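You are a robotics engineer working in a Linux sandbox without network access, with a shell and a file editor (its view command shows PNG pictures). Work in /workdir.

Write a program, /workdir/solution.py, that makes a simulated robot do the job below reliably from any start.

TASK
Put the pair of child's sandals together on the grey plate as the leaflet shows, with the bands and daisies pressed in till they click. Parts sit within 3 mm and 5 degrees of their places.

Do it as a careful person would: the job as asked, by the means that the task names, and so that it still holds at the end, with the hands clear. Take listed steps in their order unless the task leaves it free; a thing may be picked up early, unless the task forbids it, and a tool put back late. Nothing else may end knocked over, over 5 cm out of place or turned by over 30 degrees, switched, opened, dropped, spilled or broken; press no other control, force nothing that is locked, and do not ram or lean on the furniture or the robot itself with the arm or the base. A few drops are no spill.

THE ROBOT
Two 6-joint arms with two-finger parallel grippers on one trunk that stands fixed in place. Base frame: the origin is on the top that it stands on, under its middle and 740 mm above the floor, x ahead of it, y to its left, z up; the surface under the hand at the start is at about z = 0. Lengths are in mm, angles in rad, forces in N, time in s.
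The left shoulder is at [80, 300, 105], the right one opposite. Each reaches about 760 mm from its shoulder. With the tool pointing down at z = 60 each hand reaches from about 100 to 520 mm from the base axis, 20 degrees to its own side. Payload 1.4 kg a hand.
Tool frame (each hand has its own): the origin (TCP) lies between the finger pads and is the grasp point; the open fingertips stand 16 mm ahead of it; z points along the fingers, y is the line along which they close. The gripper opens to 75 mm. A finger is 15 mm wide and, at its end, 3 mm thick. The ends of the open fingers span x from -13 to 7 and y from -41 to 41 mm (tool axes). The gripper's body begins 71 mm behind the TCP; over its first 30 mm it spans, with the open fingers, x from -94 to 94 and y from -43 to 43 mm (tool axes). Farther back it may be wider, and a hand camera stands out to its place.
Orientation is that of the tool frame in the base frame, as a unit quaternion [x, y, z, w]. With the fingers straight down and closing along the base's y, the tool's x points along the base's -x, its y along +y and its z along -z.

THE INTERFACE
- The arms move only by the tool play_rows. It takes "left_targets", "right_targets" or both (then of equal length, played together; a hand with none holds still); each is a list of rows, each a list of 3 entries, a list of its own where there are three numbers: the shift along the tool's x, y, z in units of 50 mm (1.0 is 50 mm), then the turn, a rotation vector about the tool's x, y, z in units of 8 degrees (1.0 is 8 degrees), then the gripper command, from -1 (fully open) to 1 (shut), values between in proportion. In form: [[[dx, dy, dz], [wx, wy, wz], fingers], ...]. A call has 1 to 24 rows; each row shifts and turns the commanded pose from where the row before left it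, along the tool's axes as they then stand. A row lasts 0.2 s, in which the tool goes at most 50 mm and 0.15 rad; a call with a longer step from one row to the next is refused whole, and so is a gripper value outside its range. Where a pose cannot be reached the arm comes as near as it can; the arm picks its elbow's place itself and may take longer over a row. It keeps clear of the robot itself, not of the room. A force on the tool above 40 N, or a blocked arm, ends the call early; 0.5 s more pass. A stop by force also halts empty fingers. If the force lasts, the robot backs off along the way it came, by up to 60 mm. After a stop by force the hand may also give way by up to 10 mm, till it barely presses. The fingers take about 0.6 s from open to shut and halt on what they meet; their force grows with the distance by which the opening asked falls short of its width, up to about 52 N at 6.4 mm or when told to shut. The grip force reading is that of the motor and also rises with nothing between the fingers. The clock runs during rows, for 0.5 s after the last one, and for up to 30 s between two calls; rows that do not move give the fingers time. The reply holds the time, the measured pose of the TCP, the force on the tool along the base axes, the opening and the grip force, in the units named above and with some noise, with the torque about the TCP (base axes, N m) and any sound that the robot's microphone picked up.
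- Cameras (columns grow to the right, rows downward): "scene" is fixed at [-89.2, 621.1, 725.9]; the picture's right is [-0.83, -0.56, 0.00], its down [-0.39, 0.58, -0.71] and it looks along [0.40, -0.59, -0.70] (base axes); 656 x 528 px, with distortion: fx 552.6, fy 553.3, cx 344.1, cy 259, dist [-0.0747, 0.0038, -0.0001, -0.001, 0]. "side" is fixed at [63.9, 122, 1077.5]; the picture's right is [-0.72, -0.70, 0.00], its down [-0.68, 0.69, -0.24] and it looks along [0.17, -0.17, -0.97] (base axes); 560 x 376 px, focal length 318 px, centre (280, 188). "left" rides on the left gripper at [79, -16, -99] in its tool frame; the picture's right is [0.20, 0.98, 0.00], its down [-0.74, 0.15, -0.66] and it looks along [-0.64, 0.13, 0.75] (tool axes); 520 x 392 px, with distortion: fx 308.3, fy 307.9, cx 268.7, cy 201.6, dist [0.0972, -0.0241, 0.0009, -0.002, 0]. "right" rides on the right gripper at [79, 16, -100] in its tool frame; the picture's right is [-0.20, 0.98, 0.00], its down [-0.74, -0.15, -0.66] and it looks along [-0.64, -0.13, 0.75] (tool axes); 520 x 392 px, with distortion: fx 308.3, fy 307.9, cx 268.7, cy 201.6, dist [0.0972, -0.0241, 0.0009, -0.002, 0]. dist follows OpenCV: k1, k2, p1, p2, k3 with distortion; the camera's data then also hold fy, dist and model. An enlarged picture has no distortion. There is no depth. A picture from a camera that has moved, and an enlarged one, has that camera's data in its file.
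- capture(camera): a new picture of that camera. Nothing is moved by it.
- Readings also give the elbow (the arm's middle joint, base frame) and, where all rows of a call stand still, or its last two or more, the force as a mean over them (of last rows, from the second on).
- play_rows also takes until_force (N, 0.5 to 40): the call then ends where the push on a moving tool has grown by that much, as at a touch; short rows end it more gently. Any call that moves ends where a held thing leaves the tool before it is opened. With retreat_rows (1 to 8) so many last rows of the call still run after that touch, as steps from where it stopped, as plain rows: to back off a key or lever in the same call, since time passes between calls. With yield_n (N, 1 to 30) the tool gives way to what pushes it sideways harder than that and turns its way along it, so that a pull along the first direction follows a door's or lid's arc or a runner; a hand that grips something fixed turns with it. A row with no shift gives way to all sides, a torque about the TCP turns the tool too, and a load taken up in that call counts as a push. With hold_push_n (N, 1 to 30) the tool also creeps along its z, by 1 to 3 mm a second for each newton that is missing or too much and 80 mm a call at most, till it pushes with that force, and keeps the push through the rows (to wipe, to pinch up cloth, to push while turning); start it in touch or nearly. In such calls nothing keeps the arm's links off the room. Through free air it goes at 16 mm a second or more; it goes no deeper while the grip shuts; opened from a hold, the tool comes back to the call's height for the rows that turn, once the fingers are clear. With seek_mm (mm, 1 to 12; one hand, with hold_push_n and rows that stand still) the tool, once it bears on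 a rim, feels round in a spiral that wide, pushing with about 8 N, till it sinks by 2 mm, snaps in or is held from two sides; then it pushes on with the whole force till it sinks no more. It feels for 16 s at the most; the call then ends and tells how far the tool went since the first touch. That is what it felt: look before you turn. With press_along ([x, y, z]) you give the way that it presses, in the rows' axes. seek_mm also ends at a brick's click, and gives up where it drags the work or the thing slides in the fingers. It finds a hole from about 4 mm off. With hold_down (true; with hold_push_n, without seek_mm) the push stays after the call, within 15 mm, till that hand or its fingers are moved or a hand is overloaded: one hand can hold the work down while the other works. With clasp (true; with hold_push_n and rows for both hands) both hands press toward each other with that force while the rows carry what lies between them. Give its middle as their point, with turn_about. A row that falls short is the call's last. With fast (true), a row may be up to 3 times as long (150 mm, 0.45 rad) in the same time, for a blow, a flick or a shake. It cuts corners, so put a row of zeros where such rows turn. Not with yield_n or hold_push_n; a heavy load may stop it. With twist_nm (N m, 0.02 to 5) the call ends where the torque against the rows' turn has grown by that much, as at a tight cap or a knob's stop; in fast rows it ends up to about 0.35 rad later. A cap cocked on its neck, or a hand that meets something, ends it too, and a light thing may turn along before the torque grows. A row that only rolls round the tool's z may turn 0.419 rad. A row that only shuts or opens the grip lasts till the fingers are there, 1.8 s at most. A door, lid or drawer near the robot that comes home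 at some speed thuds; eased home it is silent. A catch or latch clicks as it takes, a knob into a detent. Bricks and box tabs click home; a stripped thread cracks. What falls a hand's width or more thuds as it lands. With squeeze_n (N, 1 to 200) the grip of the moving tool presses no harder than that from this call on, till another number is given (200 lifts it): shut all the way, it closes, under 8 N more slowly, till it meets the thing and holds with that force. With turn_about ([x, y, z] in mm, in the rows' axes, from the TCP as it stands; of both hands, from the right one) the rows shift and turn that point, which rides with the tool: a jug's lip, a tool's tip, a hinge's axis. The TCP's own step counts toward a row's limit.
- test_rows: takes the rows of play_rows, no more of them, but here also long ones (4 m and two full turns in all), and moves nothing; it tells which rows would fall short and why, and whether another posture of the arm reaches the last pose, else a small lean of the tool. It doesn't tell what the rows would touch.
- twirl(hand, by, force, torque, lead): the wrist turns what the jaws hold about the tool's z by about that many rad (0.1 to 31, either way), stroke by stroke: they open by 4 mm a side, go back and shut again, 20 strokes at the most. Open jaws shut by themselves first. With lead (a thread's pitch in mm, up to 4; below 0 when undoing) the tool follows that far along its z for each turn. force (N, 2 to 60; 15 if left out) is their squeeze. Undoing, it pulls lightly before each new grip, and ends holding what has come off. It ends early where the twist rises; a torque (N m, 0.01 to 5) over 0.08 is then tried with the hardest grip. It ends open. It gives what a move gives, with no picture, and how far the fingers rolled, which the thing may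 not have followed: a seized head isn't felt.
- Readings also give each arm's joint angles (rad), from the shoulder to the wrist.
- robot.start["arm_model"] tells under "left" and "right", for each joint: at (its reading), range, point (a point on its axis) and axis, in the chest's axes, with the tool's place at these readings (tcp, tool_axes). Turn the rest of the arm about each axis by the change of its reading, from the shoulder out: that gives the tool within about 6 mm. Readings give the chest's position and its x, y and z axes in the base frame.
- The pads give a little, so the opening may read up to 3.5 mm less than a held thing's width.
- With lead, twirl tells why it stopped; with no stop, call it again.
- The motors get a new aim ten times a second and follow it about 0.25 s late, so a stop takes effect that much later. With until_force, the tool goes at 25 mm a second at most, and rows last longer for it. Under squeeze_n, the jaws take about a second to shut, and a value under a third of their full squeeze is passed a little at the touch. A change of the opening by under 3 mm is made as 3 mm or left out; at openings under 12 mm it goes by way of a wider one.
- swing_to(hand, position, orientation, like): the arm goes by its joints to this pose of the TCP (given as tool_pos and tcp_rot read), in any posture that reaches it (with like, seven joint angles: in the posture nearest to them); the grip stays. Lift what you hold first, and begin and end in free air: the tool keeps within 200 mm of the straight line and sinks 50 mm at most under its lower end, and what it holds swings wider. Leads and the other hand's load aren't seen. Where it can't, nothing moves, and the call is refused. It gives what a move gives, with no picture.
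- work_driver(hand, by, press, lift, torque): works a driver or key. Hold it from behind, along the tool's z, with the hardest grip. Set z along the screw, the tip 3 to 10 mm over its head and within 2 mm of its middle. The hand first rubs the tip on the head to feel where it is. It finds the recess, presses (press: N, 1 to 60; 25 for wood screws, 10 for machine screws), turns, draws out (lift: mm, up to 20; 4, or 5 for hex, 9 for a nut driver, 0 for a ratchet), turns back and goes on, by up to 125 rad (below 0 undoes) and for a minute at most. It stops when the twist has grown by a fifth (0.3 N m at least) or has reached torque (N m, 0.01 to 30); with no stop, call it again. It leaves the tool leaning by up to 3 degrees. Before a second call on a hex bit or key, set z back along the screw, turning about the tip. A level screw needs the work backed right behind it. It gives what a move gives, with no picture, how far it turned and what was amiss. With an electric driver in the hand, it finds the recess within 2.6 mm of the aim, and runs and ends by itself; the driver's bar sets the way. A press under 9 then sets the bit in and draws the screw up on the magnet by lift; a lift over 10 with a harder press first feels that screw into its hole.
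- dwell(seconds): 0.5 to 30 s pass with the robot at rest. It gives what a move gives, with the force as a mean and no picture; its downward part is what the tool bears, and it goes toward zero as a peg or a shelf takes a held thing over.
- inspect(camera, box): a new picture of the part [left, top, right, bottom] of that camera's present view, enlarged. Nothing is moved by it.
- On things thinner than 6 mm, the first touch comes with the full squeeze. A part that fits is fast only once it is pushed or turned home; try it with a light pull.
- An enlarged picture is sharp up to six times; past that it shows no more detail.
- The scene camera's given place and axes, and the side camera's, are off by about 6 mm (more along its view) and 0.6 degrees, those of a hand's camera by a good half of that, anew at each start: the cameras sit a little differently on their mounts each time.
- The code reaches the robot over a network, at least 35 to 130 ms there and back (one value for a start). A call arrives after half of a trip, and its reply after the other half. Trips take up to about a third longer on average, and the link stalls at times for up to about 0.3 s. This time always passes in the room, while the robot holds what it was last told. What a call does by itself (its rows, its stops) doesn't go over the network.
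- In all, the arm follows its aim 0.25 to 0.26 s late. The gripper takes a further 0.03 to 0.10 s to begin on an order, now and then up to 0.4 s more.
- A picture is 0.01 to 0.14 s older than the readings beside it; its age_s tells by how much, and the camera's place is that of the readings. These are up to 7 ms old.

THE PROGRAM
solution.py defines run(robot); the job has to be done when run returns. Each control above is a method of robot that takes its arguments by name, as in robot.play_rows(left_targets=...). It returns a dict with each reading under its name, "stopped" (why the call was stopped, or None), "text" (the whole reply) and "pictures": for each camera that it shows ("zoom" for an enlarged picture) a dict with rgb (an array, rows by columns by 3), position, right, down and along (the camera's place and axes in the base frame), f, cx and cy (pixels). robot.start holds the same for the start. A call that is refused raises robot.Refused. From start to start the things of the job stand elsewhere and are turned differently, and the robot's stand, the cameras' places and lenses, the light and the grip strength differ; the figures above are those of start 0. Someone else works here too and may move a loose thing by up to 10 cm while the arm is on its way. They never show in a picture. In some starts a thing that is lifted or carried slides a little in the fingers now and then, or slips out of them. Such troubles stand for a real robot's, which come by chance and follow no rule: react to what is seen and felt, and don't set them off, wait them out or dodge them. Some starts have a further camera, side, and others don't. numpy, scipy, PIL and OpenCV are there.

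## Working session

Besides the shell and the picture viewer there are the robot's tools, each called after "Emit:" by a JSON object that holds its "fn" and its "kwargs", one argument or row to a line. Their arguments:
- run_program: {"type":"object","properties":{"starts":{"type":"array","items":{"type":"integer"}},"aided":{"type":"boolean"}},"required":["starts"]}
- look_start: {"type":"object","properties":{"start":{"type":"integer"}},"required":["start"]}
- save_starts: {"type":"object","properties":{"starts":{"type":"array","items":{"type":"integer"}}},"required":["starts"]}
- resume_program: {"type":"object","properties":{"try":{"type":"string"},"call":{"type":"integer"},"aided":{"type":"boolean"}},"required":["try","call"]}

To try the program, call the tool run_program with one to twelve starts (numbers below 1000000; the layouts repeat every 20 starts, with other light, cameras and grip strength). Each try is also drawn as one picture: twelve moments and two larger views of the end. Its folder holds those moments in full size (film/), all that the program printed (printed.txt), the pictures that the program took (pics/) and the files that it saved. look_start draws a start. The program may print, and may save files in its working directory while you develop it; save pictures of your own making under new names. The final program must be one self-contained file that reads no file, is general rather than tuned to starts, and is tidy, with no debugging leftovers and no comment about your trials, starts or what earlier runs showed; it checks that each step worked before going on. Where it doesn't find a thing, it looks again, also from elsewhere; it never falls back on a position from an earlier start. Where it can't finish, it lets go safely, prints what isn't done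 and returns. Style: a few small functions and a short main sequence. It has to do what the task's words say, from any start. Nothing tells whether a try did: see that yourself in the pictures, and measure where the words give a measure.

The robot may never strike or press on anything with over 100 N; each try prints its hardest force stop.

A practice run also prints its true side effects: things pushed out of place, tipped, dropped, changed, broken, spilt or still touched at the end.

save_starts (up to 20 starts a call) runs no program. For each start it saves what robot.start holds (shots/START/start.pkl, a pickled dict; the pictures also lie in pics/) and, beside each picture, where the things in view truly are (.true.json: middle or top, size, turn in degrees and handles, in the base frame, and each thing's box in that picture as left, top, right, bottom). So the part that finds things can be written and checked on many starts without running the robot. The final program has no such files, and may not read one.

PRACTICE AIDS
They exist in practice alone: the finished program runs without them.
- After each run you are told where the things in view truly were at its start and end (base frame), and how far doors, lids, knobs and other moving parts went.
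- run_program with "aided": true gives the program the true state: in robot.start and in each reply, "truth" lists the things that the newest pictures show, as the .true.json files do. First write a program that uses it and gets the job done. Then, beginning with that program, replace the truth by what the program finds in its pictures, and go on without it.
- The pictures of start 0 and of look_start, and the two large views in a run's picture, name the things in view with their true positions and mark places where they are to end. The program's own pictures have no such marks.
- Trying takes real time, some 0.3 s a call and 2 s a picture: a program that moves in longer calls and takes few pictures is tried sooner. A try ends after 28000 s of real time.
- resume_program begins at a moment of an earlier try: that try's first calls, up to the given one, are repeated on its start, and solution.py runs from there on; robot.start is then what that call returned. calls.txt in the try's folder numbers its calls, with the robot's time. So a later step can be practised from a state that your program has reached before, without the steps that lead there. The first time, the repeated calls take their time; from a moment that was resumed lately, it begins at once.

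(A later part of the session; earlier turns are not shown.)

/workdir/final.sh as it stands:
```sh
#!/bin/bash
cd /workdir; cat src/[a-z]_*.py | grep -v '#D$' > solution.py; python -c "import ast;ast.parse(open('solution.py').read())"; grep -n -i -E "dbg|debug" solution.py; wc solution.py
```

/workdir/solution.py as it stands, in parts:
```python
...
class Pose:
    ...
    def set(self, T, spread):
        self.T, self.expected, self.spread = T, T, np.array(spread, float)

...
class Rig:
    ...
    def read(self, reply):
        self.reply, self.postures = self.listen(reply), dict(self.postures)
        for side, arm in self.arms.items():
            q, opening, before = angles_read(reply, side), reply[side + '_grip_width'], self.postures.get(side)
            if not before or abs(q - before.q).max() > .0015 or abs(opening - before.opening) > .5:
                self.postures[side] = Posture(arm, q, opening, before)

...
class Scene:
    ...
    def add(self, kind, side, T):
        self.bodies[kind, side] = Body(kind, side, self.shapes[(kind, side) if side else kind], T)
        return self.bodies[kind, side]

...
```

View /workdir/pics/m2.png

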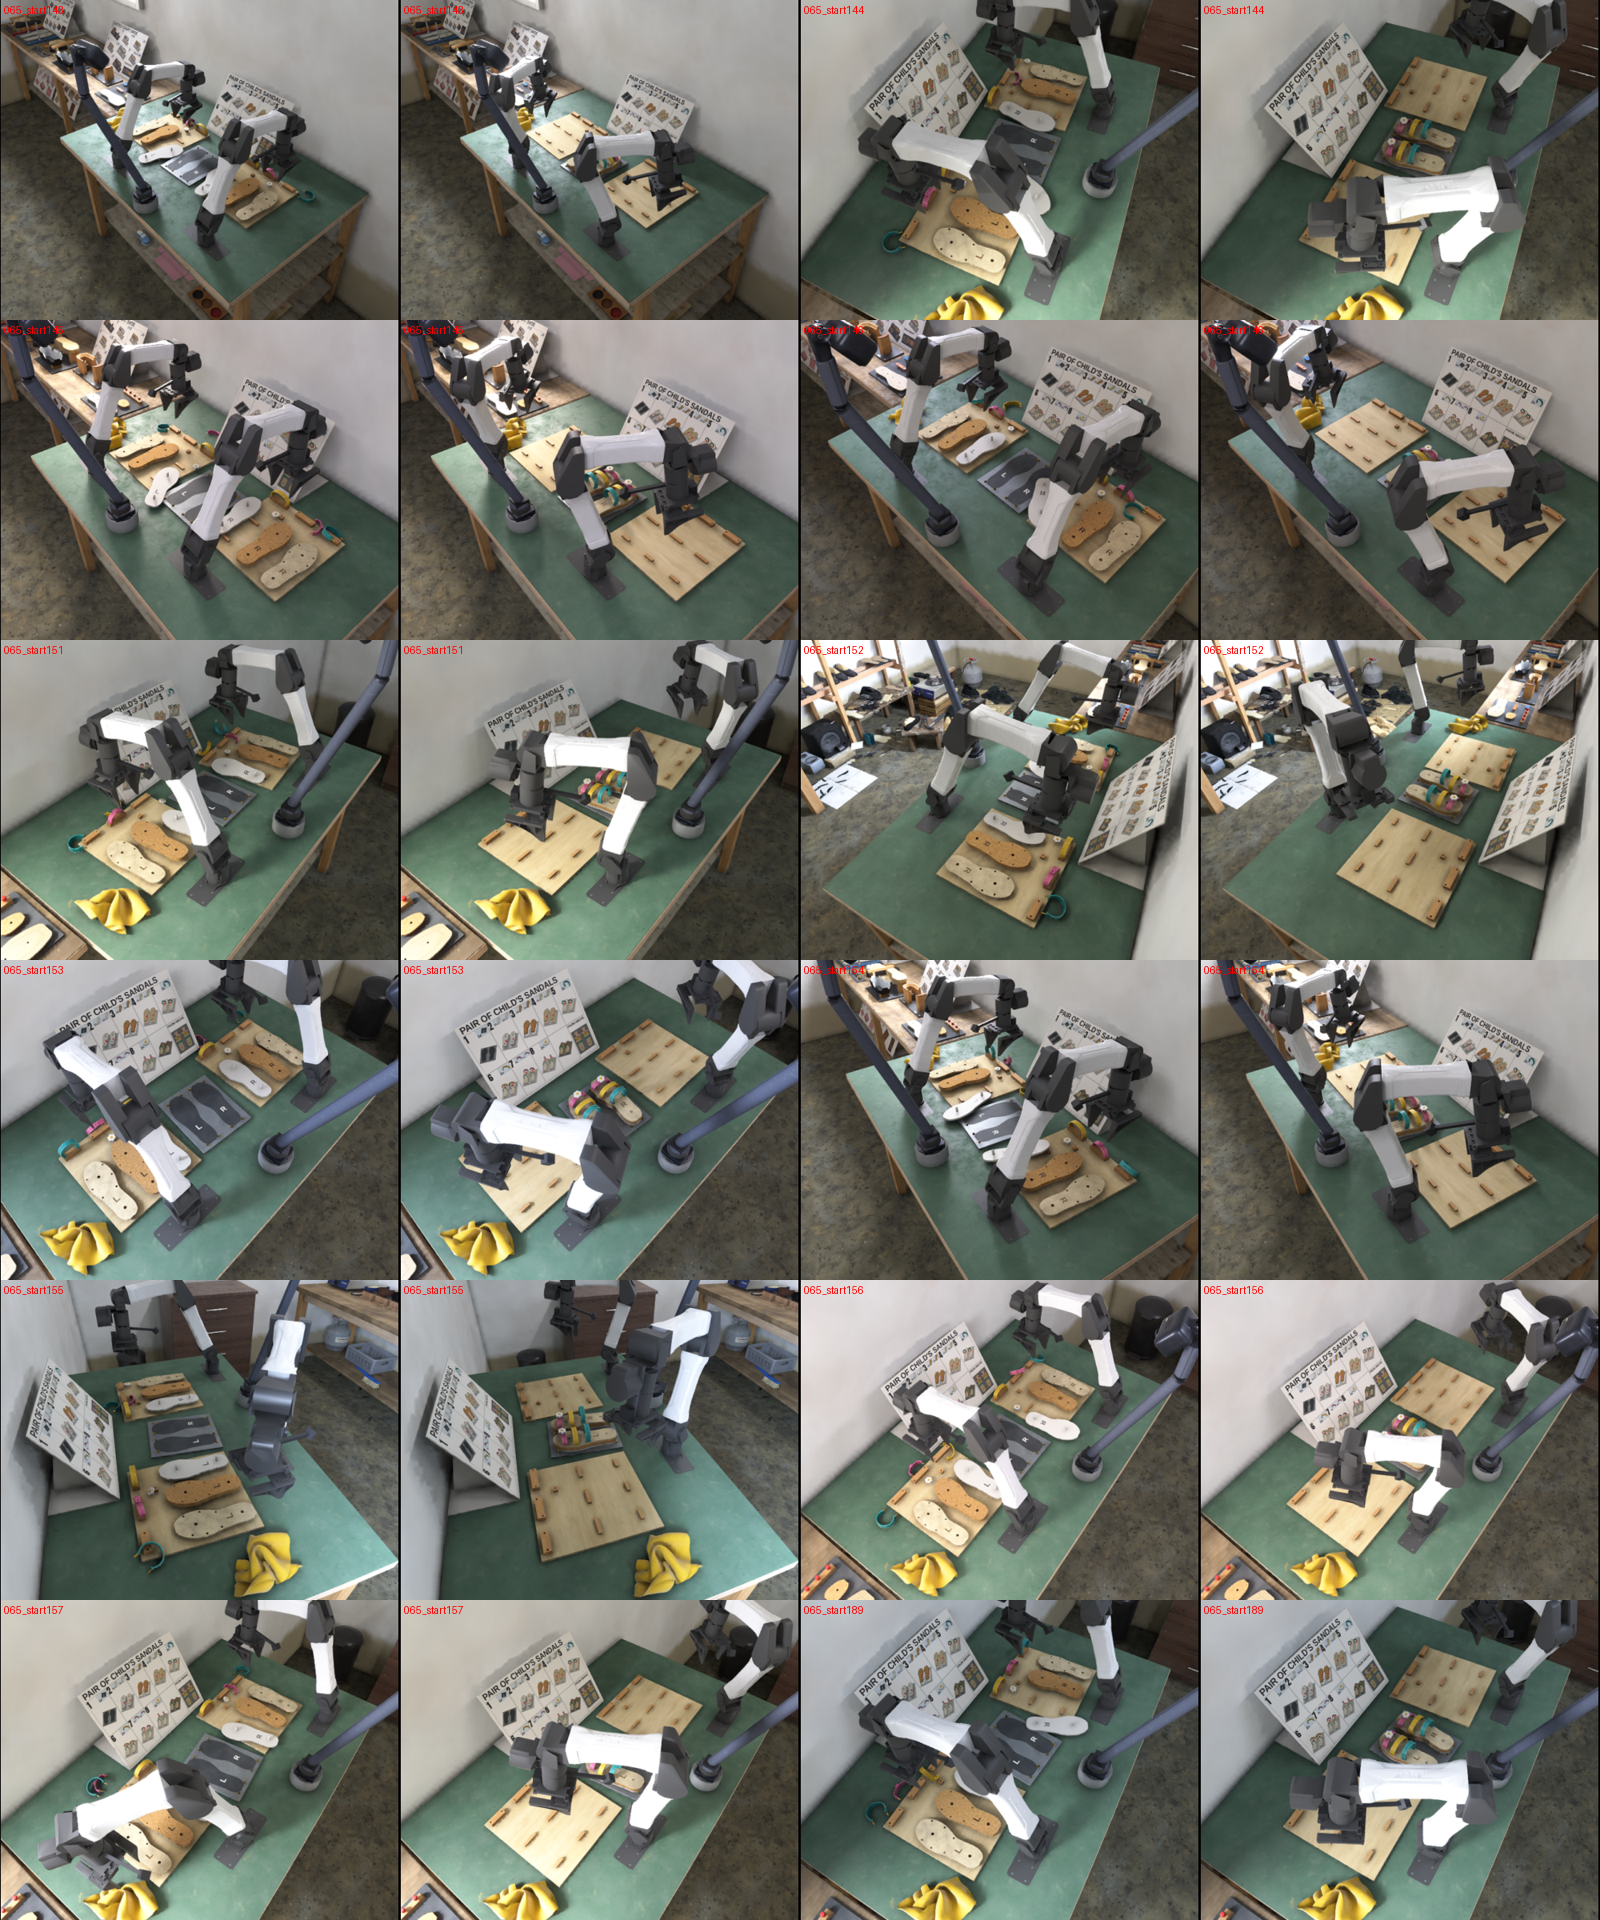

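```bash
cd /workdir && echo '{}' > dev/cfg.json && ./final.sh && cp solution.py dev/final_065.py && grep -n "#" solution.py | cut -c1-170 && grep -n -E "open\(|pickle|json|imread|imwrite|truth|print\(" solution.py; awk '{ if (length($0)>150) c++ } END {print c, "lines >150"}' solution.py; python - <<'EOF'
import ast,collections
t=ast.parse(open('/workdir/solution.py').read())
defs=set();used=collections.Counter()
for n in ast.walk(t):
    if isinstance(n,(ast.FunctionDef,ast.ClassDef)): defs.add(n.name)
    if isinstance(n,ast.Name):
        if isinstance(n.ctx,ast.Load): used[n.id]+=1
        else: defs.add(n.id)
    if isinstance(n,ast.Attribute) and isinstance(n.ctx,ast.Load): used[n.attr]+=1
    if isinstance(n,ast.Attribute) and isinstance(n.ctx,ast.Store): defs.add(n.attr)
    if isinstance(n,(ast.Import,ast.ImportFrom)):
        for a in n.names: defs.add(a.asname or a.name)
    if isinstance(n,ast.arg): defs.add(n.arg)
print('unused',sorted(d for d in defs if not used[d]))
import builtins
print('undefined',sorted({n.id for n in ast.walk(t) if isinstance(n,ast.Name) and isinstance(n.ctx,ast.Load) and n.id not in defs and not hasattr(builtins,n.id)}))
EOF
```

```text
  2193  13376 113110 solution.py
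13:# ---------------------------------------------------------------- poses (4 x 4 matrices, mm and rad)
72:# ---------------------------------------------------------------- the arms' kinematics
138:# ---------------------------------------------------------------- the shapes of the things (left sandal; x to the toe)
358:# ---------------------------------------------------------------- estimates
467:# ---------------------------------------------------------------- pictures
600:# ---------------------------------------------------------------- measuring and fitting
747:# ---------------------------------------------------------------- finding things
937:# ---------------------------------------------------------------- moving and looking
1066:# ---------------------------------------------------------------- what is where
1170:# ---------------------------------------------------------------- the first look round
1260:# ---------------------------------------------------------------- keeping clear
1406:# ---------------------------------------------------------------- choosing how to hold a part
1645:# ---------------------------------------------------------------- moves and looks that mind the whole table
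1818:# ---------------------------------------------------------------- the steps of the job
1822:TREAD_CREEP = 1.4  # so far the soft arm draws a tread back while it pushes it down
2164:        print('A band or a daisy may have come loose again.')
2190:        print(f'Stopped: {error}.')
2193:    print('Not done: ' + ', '.join(f'{side} {kind}' for kind, side in to_do) if to_do else 'Both sandals are put together.')
 lines >150
unused ['_', '__init__', 'given_mount', 'green', 'run']
undefined []
```

```bash
cd /workdir && cat src/a_kin.py src/f_scene.py src/g_survey.py | grep -v '#D$'
```

```text
"""Puts the pair of child's sandals together on the plate, in the order of the leaflet."""
import contextlib
import functools
import itertools

import cv2
import numpy as np
from scipy.ndimage import gaussian_filter1d
from scipy.sparse.csgraph import dijkstra
from scipy.spatial import ConvexHull, cKDTree
from scipy.spatial.transform import Rotation

# ---------------------------------------------------------------- poses (4 x 4 matrices, mm and rad)

SIDE = {'left': 1, 'right': -1}
DEGREE = np.pi / 180


def frame(rotation=np.eye(3), position=(0, 0, 0)):
    rotation, position = np.asarray(rotation), np.asarray(position)
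    T = np.zeros(np.broadcast_shapes(rotation.shape[:-2], position.shape[:-1]) + (4, 4))
    T[..., :3, :3], T[..., :3, 3], T[..., 3, 3] = rotation, position, 1
    return T


def shift(x=0., y=0., z=0.):
    return frame(position=np.stack(np.broadcast_arrays(x, y, z), -1))


def turn(axis, angle):
    i, j = {'x': (1, 2), 'y': (2, 0), 'z': (0, 1)}[axis]
    T = np.zeros(np.shape(angle) + (4, 4)) + np.eye(4)
    T[..., i, i] = T[..., j, j] = np.cos(angle)
    T[..., j, i] = np.sin(angle)
    T[..., i, j] = -T[..., j, i]
    return T


def inv(T):
    R = np.swapaxes(T[..., :3, :3], -1, -2)
    return frame(R, -(R @ T[..., :3, 3:])[..., 0])


def nudge(v):
    return frame(Rotation.from_rotvec(np.array(v[3:], float)).as_matrix(), v[:3])


def six(T):
    """The shift and the rotation vector of a pose."""
    return np.r_[T[:3, 3], Rotation.from_matrix(T[:3, :3]).as_rotvec()]


def apply(T, points):
    points = np.asarray(points, float)
    return points @ np.swapaxes(T[..., :3, :3], -1, -2) + (T[..., None, :3, 3] if T.ndim > 2 else T[:3, 3])


def length(v):
    return np.linalg.norm(v, axis=-1)


def unit(v):
    return v / (length(v)[..., None] + 1e-12)


def twists(T):
    """How shifts and turns along a frame's own axes move things in the base frame."""
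    R = T[:3, :3]
    return np.block([[R, np.cross(T[:3, 3], R.T).T], [np.zeros((3, 3)), R]])


# ---------------------------------------------------------------- the arms' kinematics

LIMITS = np.array([[-2.583, 3.019], [-1.535, 2.059], [0.40, 3.054], [-1.535, 1.535], [0.035, 3.106], [-2.059, 2.059]])
UPPER_ARM, FOREARM, WRIST, TIP = 264.05, (245., 60.), 74., 16.
FLANGE = shift(166.3, 0, -44) @ turn('y', np.pi / 2)
LIMB, LIMBS = 42, ((1, [(0, 0, 140), (0, 0, 200), (0, 0, 264)]), (2, [(x, 0, 60) for x in (50, 100, 150, 200, 245)]),
                   (3, [(40, 0, 30), (74, 0, 10), (74, 0, 55)]))
STIFFNESS, FLEX = np.array([250, 420, 400, 13, 14, 12]) * 1000, .3
MASSES = ((1, (0, 0, 132), 1.), (2, (122, 0, 50), .8), (3, (50, 0, 0), .4), (4, (0, 0, 0), .35), (5, (70, 0, -10), .6))


def links(side, q):
    """The frames of the six joints and of the tool."""
    s, q = SIDE[side], np.moveaxis(q, -1, 0)
    steps = [shift(60, 300 * s, 105) @ turn('z', -s * q[0]), shift(20) @ turn('y', q[1]),
             shift(z=UPPER_ARM) @ turn('y', q[2] - np.pi / 2), shift(FOREARM[0], 0, FOREARM[1]) @ turn('y', q[3]),
             shift(WRIST) @ turn('z', s * (q[4] - np.pi / 2)), turn('x', -s * q[5]), FLANGE]
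    return list(itertools.accumulate(steps, np.matmul))


def inverse(side, T):
    """The joint angles for tool poses; not a number where a pose is too far away."""
    s, F = SIDE[side], T @ inv(FLANGE)
    x, y, z = np.moveaxis(F[..., :3, 3] - (60, 300 * s, 105), -1, 0)
    azimuth = np.arctan2(y, x)
    R = turn('z', -azimuth) @ F
    pitch, yaw = np.arctan2(-R[..., 2, 0], R[..., 0, 0]), np.arcsin(np.clip(R[..., 1, 0], -1, 1))
    pitch = np.where(pitch < -np.pi / 2, pitch + 2 * np.pi, pitch)
    roll = np.arctan2(-R[..., 1, 2], R[..., 1, 1])
    out, up, fore = np.hypot(x, y) - 20 - WRIST * np.cos(pitch), z + WRIST * np.sin(pitch), np.hypot(*FOREARM)
    c = (out ** 2 + up ** 2 - UPPER_ARM ** 2 - fore ** 2) / (2 * UPPER_ARM * fore)
    bend = np.arccos(np.where(abs(c) <= 1, c, np.nan))
    shoulder = np.arctan2(out, up) - np.arctan2(fore * np.sin(bend), UPPER_ARM + fore * c)
    elbow = bend + np.arctan2(FOREARM[1], FOREARM[0])
    return np.stack([-s * azimuth, shoulder, elbow, pitch - shoulder - elbow + np.pi / 2,
                     s * yaw + np.pi / 2, -s * roll], -1)


def slack(q):
    """How far the nearest joint is from its end."""
    return np.nan_to_num(np.minimum(q - LIMITS[:, 0], LIMITS[:, 1] - q).min(-1), nan=-1.)


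def joint_twists(side, q):
    s = SIDE[side]
    axes = zip(links(side, q), (2, 1, 1, 1, 2, 0), (-s, 1, 1, 1, s, -s))
    return np.array([sign * np.r_[np.cross(T[:3, 3], T[:3, i]), T[:3, i]] for T, i, sign in axes]).T


def way_of_giving(side, q):
    """How the fingertips move for each mm by which a push from below lifts them."""
    J = joint_twists(side, q)
    moves = J[:3] + np.cross(J[3:].T, apply(links(side, q)[-1], (0, 0, TIP))).T
    x, y, z = moves @ (moves[2] / STIFFNESS)
    return np.r_[np.clip(np.array([x, y]) / (z + FLEX), -.5, .5), 1]


def weight_torques(side, q):
    frames, J = links(side, q), joint_twists(side, q)
    torques = np.zeros(6)
    for k, centre, mass in MASSES:
        rise = J[2] + np.cross(J[3:].T, apply(frames[k], centre))[:, 2]
        torques[:k + 1] -= 0.00981 * mass * rise[:k + 1]
    return torques



# ---------------------------------------------------------------- what is where

SOLES, BANDS = tuple(THICKNESS), tuple(ARCHES)
ORDER = (*SOLES, *BANDS, 'daisy')
UNSEEN = -1000
TURNED_OVER = shift(z=DAISY_THICKNESS) @ turn('x', np.pi)
SLIPS = [nudge(slip) for slip in np.vstack([np.eye(6), -np.eye(6), 2 * np.eye(6)[4], -2 * np.eye(6)[4]]) * spread(7, 14)]


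def merit(fit):
    share, count, _ = fit
    return share * count


class Scene:
    """The bodies whose poses are known."""

    def __init__(self, shapes, bodies):
        self.shapes, self.bodies = shapes, {(body.kind, body.side): body for body in bodies}

    def add(self, kind, side, T):
        self.bodies[kind, side] = Body(kind, side, self.shapes[(kind, side) if side else kind], T)
        return self.bodies[kind, side]

    def others(self, *bodies):
        return [body for body in self.bodies.values() if body not in bodies]

    def covers(self, view, body):
        """The bodies that may hide this one: flat ones that lie higher and small ones that are nearer."""
        def rank(one):
            centre = apply(one.where(view.postures), one.shape.centre)
            return 2000 - length(centre - view.camera()[:3, 3]) if one.kind in COLOURS else centre[2]

        return [one for one in self.others(body) if one.kind not in ('board', 'leaflet') and rank(one) > rank(body) + 1]

    def watch(self, views, bodies):
        """Each picture with each body in it and the pixels that can show that body."""
        for view in views:
            view.off_paper = view.clear([self.bodies['leaflet', None]], depth=0)
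        return [(view, body, view.clear(self.covers(view, body), depth=apply(view.relative(body), body.shape.corners)[:, 2].max()))
                for view in views for body in bodies if view.sees(body)]

    def guesses(self, body, views, near):
        """Poses in which the pictures may show a body, in groups from the nearest place to the farthest."""
        def by_distance(places):
            return sorted(places, key=lambda place: length((place[:2, 3] if place.ndim > 1 else place[:2]) - near[:2]))

        solid = [one for one in self.others(body) if one.kind in SOLES + ('leaflet',)]
        if body.kind in COLOURS:
            alike = [one for one in self.others(body) if one.kind == body.kind]
            colour, areas = COLOURS[body.kind], (100, 800 if body.kind == 'daisy' else 3000)
            for place in by_distance(list(colour_places(views, colour, areas, alike + [self.bodies['leaflet', None]]))[:8]):
                patches = patches_around(views, body, place, alike)
                poses = likely_poses(patches, body.shape.coloured.cloud, place) if patches else []
                yield poses + [T @ TURNED_OVER for T in poses if body.kind == 'daisy']
        elif body.kind == 'tread':
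            matches = match_outline(views, 'white', body.shape.rims[0][1], 18, np.arange(0, 360, 4), solid, 4.)
            yield [T @ shift(z=-THICKNESS['tread']) for _, T in matches[:4]]
        else:
            found = [sighting.body for view in views for sighting in holed_soles(view, self.shapes)]
            yield [one.pose.T for one in found if (one.kind, one.side) == (body.kind, body.side)][:3]

    def best_fit(self, body, views, guesses, expected=None):
        """Fits a body from each guess in turn; returns the best fit's share and number of agreeing edges, and its pose."""
        known, fits = body.pose, []
        for T in guesses:
            body.pose = Pose(T, spread(10, 15)) if expected is None else Pose(expected, spread(4, 15))
            body.pose.T = T
            reaches = (5, 3, 2, 1.2) if body.kind in COLOURS else (12, 9, 6, 4, 2.5, 1.5)
            fits.append((*support(track(self.watch(views, [body]), [body.pose], reaches), body), body.pose.T))
        body.pose = known
        return max(fits, key=merit, default=(0, 0, known.T))

    def fit_near(self, body, views, T):
        """The best fit from poses a little off a given one."""
        pivot = inv(T) @ shift(z=10) if body.holder else shift(*body.shape.centre)
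        return self.best_fit(body, views, T @ pivot @ SLIPS @ inv(pivot), T)

    def mirrored_fit(self, band, views, T):
        """How well the other sandal's toe band, which is skewed the other way, fits at a toe band's pose."""
        own, band.shape = band.shape, self.shapes[band.kind, other(band.side)]
        fit = self.best_fit(band, views, [T @ turn('z', SIDE[band.side] * 15 * DEGREE)])
        band.shape = own
        return fit

    def find(self, body, views):
        """Searches the pictures for a body, first near where it was, and sets its pose; tells whether it was found.

        If not, it is left out of sight under the place that was most like it."""
        doubtful = [(0, 0, body.pose.T)]
        for guesses in self.guesses(body, views, body.pose.T[:3, 3]):
            fit = self.best_fit(body, views, guesses)
            if body.kind in BANDS and .25 < fit[0] < .65:
                fit = max(fit, self.fit_near(body, views, fit[2]), key=merit)
            if body.kind == 'toe' and merit(self.mirrored_fit(body, views, fit[2])) > 1.05 * merit(fit):
                continue
            if fit[0] > .5 and fit[1] > 40:
                body.pose.set(fit[2], FREE)
                return True
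            doubtful.append(fit)
        body.pose.set(shift(*max(doubtful, key=merit)[2][:2, 3], UNSEEN), FREE)
        return False


# ---------------------------------------------------------------- the first look round

REST = np.array([0, -.2, 1.9, 1.3, 1.57, 0])
ROUND = np.array([(-.8, -.42, 2.04, 1.34, 1.01, 1.71), (-.63, .34, 1.2, 1.4, 1.02, 1.88), (-.14, -.57, 2.05, 1.37, .88, 1.8),
                  (.27, -.14, 1.67, 1.24, .94, 1.86), (.11, .1, 1.19, 1.41, 1.03, .69), (.6, .6, .95, 1.45, 1.5, 1.8),
                  (.75, .1, 1.6, 1.4, 1.57, .4), (1.25, .1, 1.48, 1.38, 2.27, -1.63), (.97, -.18, 1.85, 1.37, 2.47, -1.76),
                  (-.07, .15, 1.29, 1.16, 2.19, -1.44), (.2, -.26, 1.98, 1.37, 2.25, -1.65), REST])


def look_round(rig, aside=0.):
    """Pictures from high over the work, with colours balanced on the grey fingers."""
    views = []
    for side in SIDE:
        rig.fingers[side] = 1.
        rig.swing(side, [REST])
    for side in SIDE:
        own = []
        for q in ROUND:
            rig.swing(side, [q + (aside, 0, 0, 0, 0, 0)])
            own.append(rig.look(side))
        grey = np.array([np.median(view.rgb[250:330, 240:300], (0, 1)) for view in own])
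        rig.balance[side] = np.median(grey[:, 1:2] / grey, 0).astype(np.float32)
        for view in own:
            view.rgb *= rig.balance[side]
        views += own
    return views


def look_at_fingers(rig, shapes):
    """Enlarged pictures of each hand's fingertips at several openings."""
    watched = []
    for side, opening in itertools.product(SIDE, (15, 45, 75)):
        rig.set_fingers(side, opening)
        tips = [Body('finger', side, shapes[sign], shift(y=sign * .507 * rig.opening(side))) for sign in (1, -1)]
        view = rig.look(side, np.vstack([apply(rig.tool(side) @ tip.pose.T, tip.shape.rims[0][1][:, 0]) for tip in tips]))
        for tip in tips:
            tip.holder = side
            watched.append((view, tip, 1 - grow(view.blind, 3)))
    return watched


def calibrate(rig, shapes, views, fingers):
    """Fits the arms, the cork platforms, the footbeds and the plate to the pictures; returns the bodies that they show."""
    sightings, soles = [sighting for view in views for sighting in holed_soles(view, shapes)], {}
    for sighting in sightings:
        T, key = sighting.body.pose.T, (sighting.body.kind, sighting.body.side)
        level = shift(*T[:2, 3], RAIL_TOP) @ turn('z', np.arctan2(T[1, 0], T[0, 0]))
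        sighting.body = soles.setdefault(key, Body(*key, shapes[key], level, LEVEL))
    unknowns = [unknown for arm in rig.arms.values() for unknown in arm.unknowns()] + plays(views)
    for lenience in (70, 24, 7, 2.5):
        solve(sightings, unknowns + [body.pose for body in soles.values()], lenience)
    matches = [match_outline([view for view in views if view.side == side], 'dark', shapes['plate'].rims[0][1],
                             PLATE_TOP, np.arange(-16, 17, 2))[0] for side in SIDE]
    bodies = [*soles.values(), Body('plate', None, shapes['plate'], max(matches, key=lambda match: match[0])[1], LEVEL)]
    watched = [(view, body, clear) for view in views for clear in [view.clear()] for body in bodies if view.sees(body)]
    sightings = track(watched + fingers, unknowns + [body.pose for body in bodies], (16, 11, 8, 5, 3, 2, 1.2, .8))
    return [body for body in bodies if support(sightings, body)[0] > .3]


def leaflet_poses(views):
    """Poses that the leaflet may have, the best first, from its lower edge."""
    edge = painted_rim(rectangle(0, 1, -210, 210), 0, 5)
    matches = match_outline(views, 'pale', edge[edge[:, 2, 0] < -.5], 0, np.arange(-9, 10, 1.5))
    return [T @ shift(z=4.5) for _, T in matches if T[0, 3] > 430]


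def find_fixtures(rig, shapes):
    """Looks round, if need be again from other places, till it knows the plate, the leaflet and both boards."""
    for aside in (0, .12, -.12):
        views = look_round(rig, aside)
        scene = Scene(shapes, calibrate(rig, shapes, views, look_at_fingers(rig, shapes)))
        for T in leaflet_poses(views)[:1]:
            scene.add('leaflet', None, T)
        for (kind, across), side in itertools.product((('footbed', -100), ('cork', 0)), SIDE):
            if (kind, side) in scene.bodies:
                scene.add('board', side, scene.bodies[kind, side].pose.T @ shift(y=SIDE[side] * across))
        if {('plate', None), ('leaflet', None), ('board', 'left'), ('board', 'right')} <= set(scene.bodies):
            return scene, views
    raise Trouble('the plate, the leaflet or a parts board is nowhere to be seen')


def survey(rig):
    """Finds what lies on the table; a part that is not seen now is searched for when its turn comes."""
    scene, views = find_fixtures(rig, make_shapes())
    for kind, side in itertools.product(ORDER, SIDE):
        if (kind, side) not in scene.bodies:
            scene.find(scene.add(kind, side, scene.bodies['board', side].pose.T @ shift(170, 0, UNSEEN)), views)
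    return scene
```

```bash
cd /workdir && grep -n "given_mount\|green" src/*.py dev/tail.py | cut -c1-220; cat src/d_find.py | grep -v '#D$' | sed -n 1,60p
```

```text
src/c_vision.py:46:        self.side, self.given_mount, self.foot = side, mount, shift(60, 300 * SIDE[side])
src/d_find.py:63:        red, green, blue = np.median(sample(view.rgb, inner), 0) + 10

# ---------------------------------------------------------------- finding things

class Ground:
    """A picture laid onto a level plane over the work area."""
    CORNER, EXTENT = np.array([40., -660.]), np.array([660, 1360])

    def __init__(self, view, z, step, covers=()):
        self.step = step
        x, y = [np.arange(0, extent, step) + start for start, extent in zip(self.CORNER, self.EXTENT)]
        points = np.stack(np.broadcast_arrays(x[None], y[:, None], z), -1)
        local = apply(inv(view.camera()), points)
        self.uv = view.pixels(local)
        steep = view.camera()[2, 3] - z > .4 * length(local)
        self.seen = (sample(view.clear(covers, 4), self.uv) > 0) & steep & (local[..., 2] > 20)

    def lay(self, image):
        return sample(image, self.uv)

    def cells(self, points):
        return (points - self.CORNER) / self.step

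    def places(self, cells):
        return cells * self.step + self.CORNER


def hole_patterns(view, z=25.):
    """Where dark dots form the pattern of a sole's holes: side, level pose and the dots' pixels."""
    ground = Ground(view, z, 1.)
    dark = ground.lay(view.map('dark'))
    blob = cv2.GaussianBlur(dark, (0, 0), 1.8) - cv2.GaussianBlur(dark, (0, 0), 4.5)
    peaks = (blob == cv2.dilate(blob, np.ones((7, 7)))) & (blob > .22) & (cv2.erode(ground.seen.view(np.uint8), np.ones((9, 9))) > 0)
    cells = np.argwhere(peaks)[:, ::-1].astype(float)
    ring = sample(cv2.GaussianBlur(dark, (0, 0), .8), cells[:, None] + circle(5.5, 12)) if len(cells) else np.zeros((0, 12))
    cells = cells[cv2.GaussianBlur(dark, (0, 0), 1.)[peaks] - np.sort(ring, 1)[:, -3] > .35]
    dots = ground.places(cells) @ (1, 1j)
    while len(dots) >= 5:
        tree, best = cKDTree(np.c_[dots.real, dots.imag]), (0,)
        for side, (i, j) in itertools.product(SIDE, itertools.combinations(range(8), 2)):
            pattern = HOLES @ (1, 1j * SIDE[side])
            factor = (dots[:, None] - dots) / (pattern[i] - pattern[j])
            a, b = np.nonzero(abs(abs(factor) - 1) < .12)
            if len(a) and abs(pattern[i] - pattern[j]) > 55:
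                places = dots[a, None] + factor[a, b, None] * (pattern - pattern[i])
                distance, nearest = tree.query(np.stack([places.real, places.imag], -1))
                scores = np.maximum(1 - (distance / 4) ** 2, 0).sum(1)
                k = scores.argmax()
                if scores[k] > best[0]:
                    best = (scores[k], side, distance[k] < 4, nearest[k], factor[a[k], b[k]], places[k, 0], pattern[0])
        if best[0] < 4.3:
            return
        _, side, hit, nearest, factor, first, first_in_pattern = best
        origin, matched = first - factor * first_in_pattern, dots[nearest[hit]]
        yield (side, shift(origin.real, origin.imag, z) @ turn('z', np.angle(factor)), hit,
               view.project(np.c_[matched.real, matched.imag, np.full(hit.sum(), z)]))
        dots = np.delete(dots, nearest[hit])


def holed_soles(view, shapes):
    """Sightings of the cork platforms and footbeds in a picture, each with a body of its own."""
```

```bash
cd /workdir && sed -i 's/self.side, self.given_mount, self.foot = side, mount, shift(60, 300 \* SIDE\[side\])/self.side, self.foot = side, shift(60, 300 * SIDE[side])/' src/c_vision.py && sed -n 42,56p src/c_vision.py && ./final.sh && cp solution.py dev/final_066.py && python -c "import solution"
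```

```text
class Arm:
    """What the pictures have shown of how an arm truly stands for its readings."""

    def __init__(self, side, mount):
        self.side, self.foot = side, shift(60, 300 * SIDE[side])
        self.stand = Pose(self.foot @ nudge((0, 0, 0, .003 * SIDE[side], -.012, 0)), (9, 3, 1.5, .003, .004, 1e-6))
        self.offsets = Offsets((.008, .008, .01, .03, .028, .04), (-.005, .002, .005, 0, 0, 0))
        self.sag = Offsets((1e-6, .001, .002, .008, .008, 1e-6), (0, .0005, .001, .007, .017, 0))
        self.mount = Pose(mount, (2.5, 2.5, 5, .006, .006, .005))

    def unknowns(self):
        return [self.stand, self.offsets, self.sag, self.mount]

    def bend(self, q):
        return self.offsets.value + self.sag.value * weight_torques(self.side, q)
  2193  13374 113085 solution.py
```

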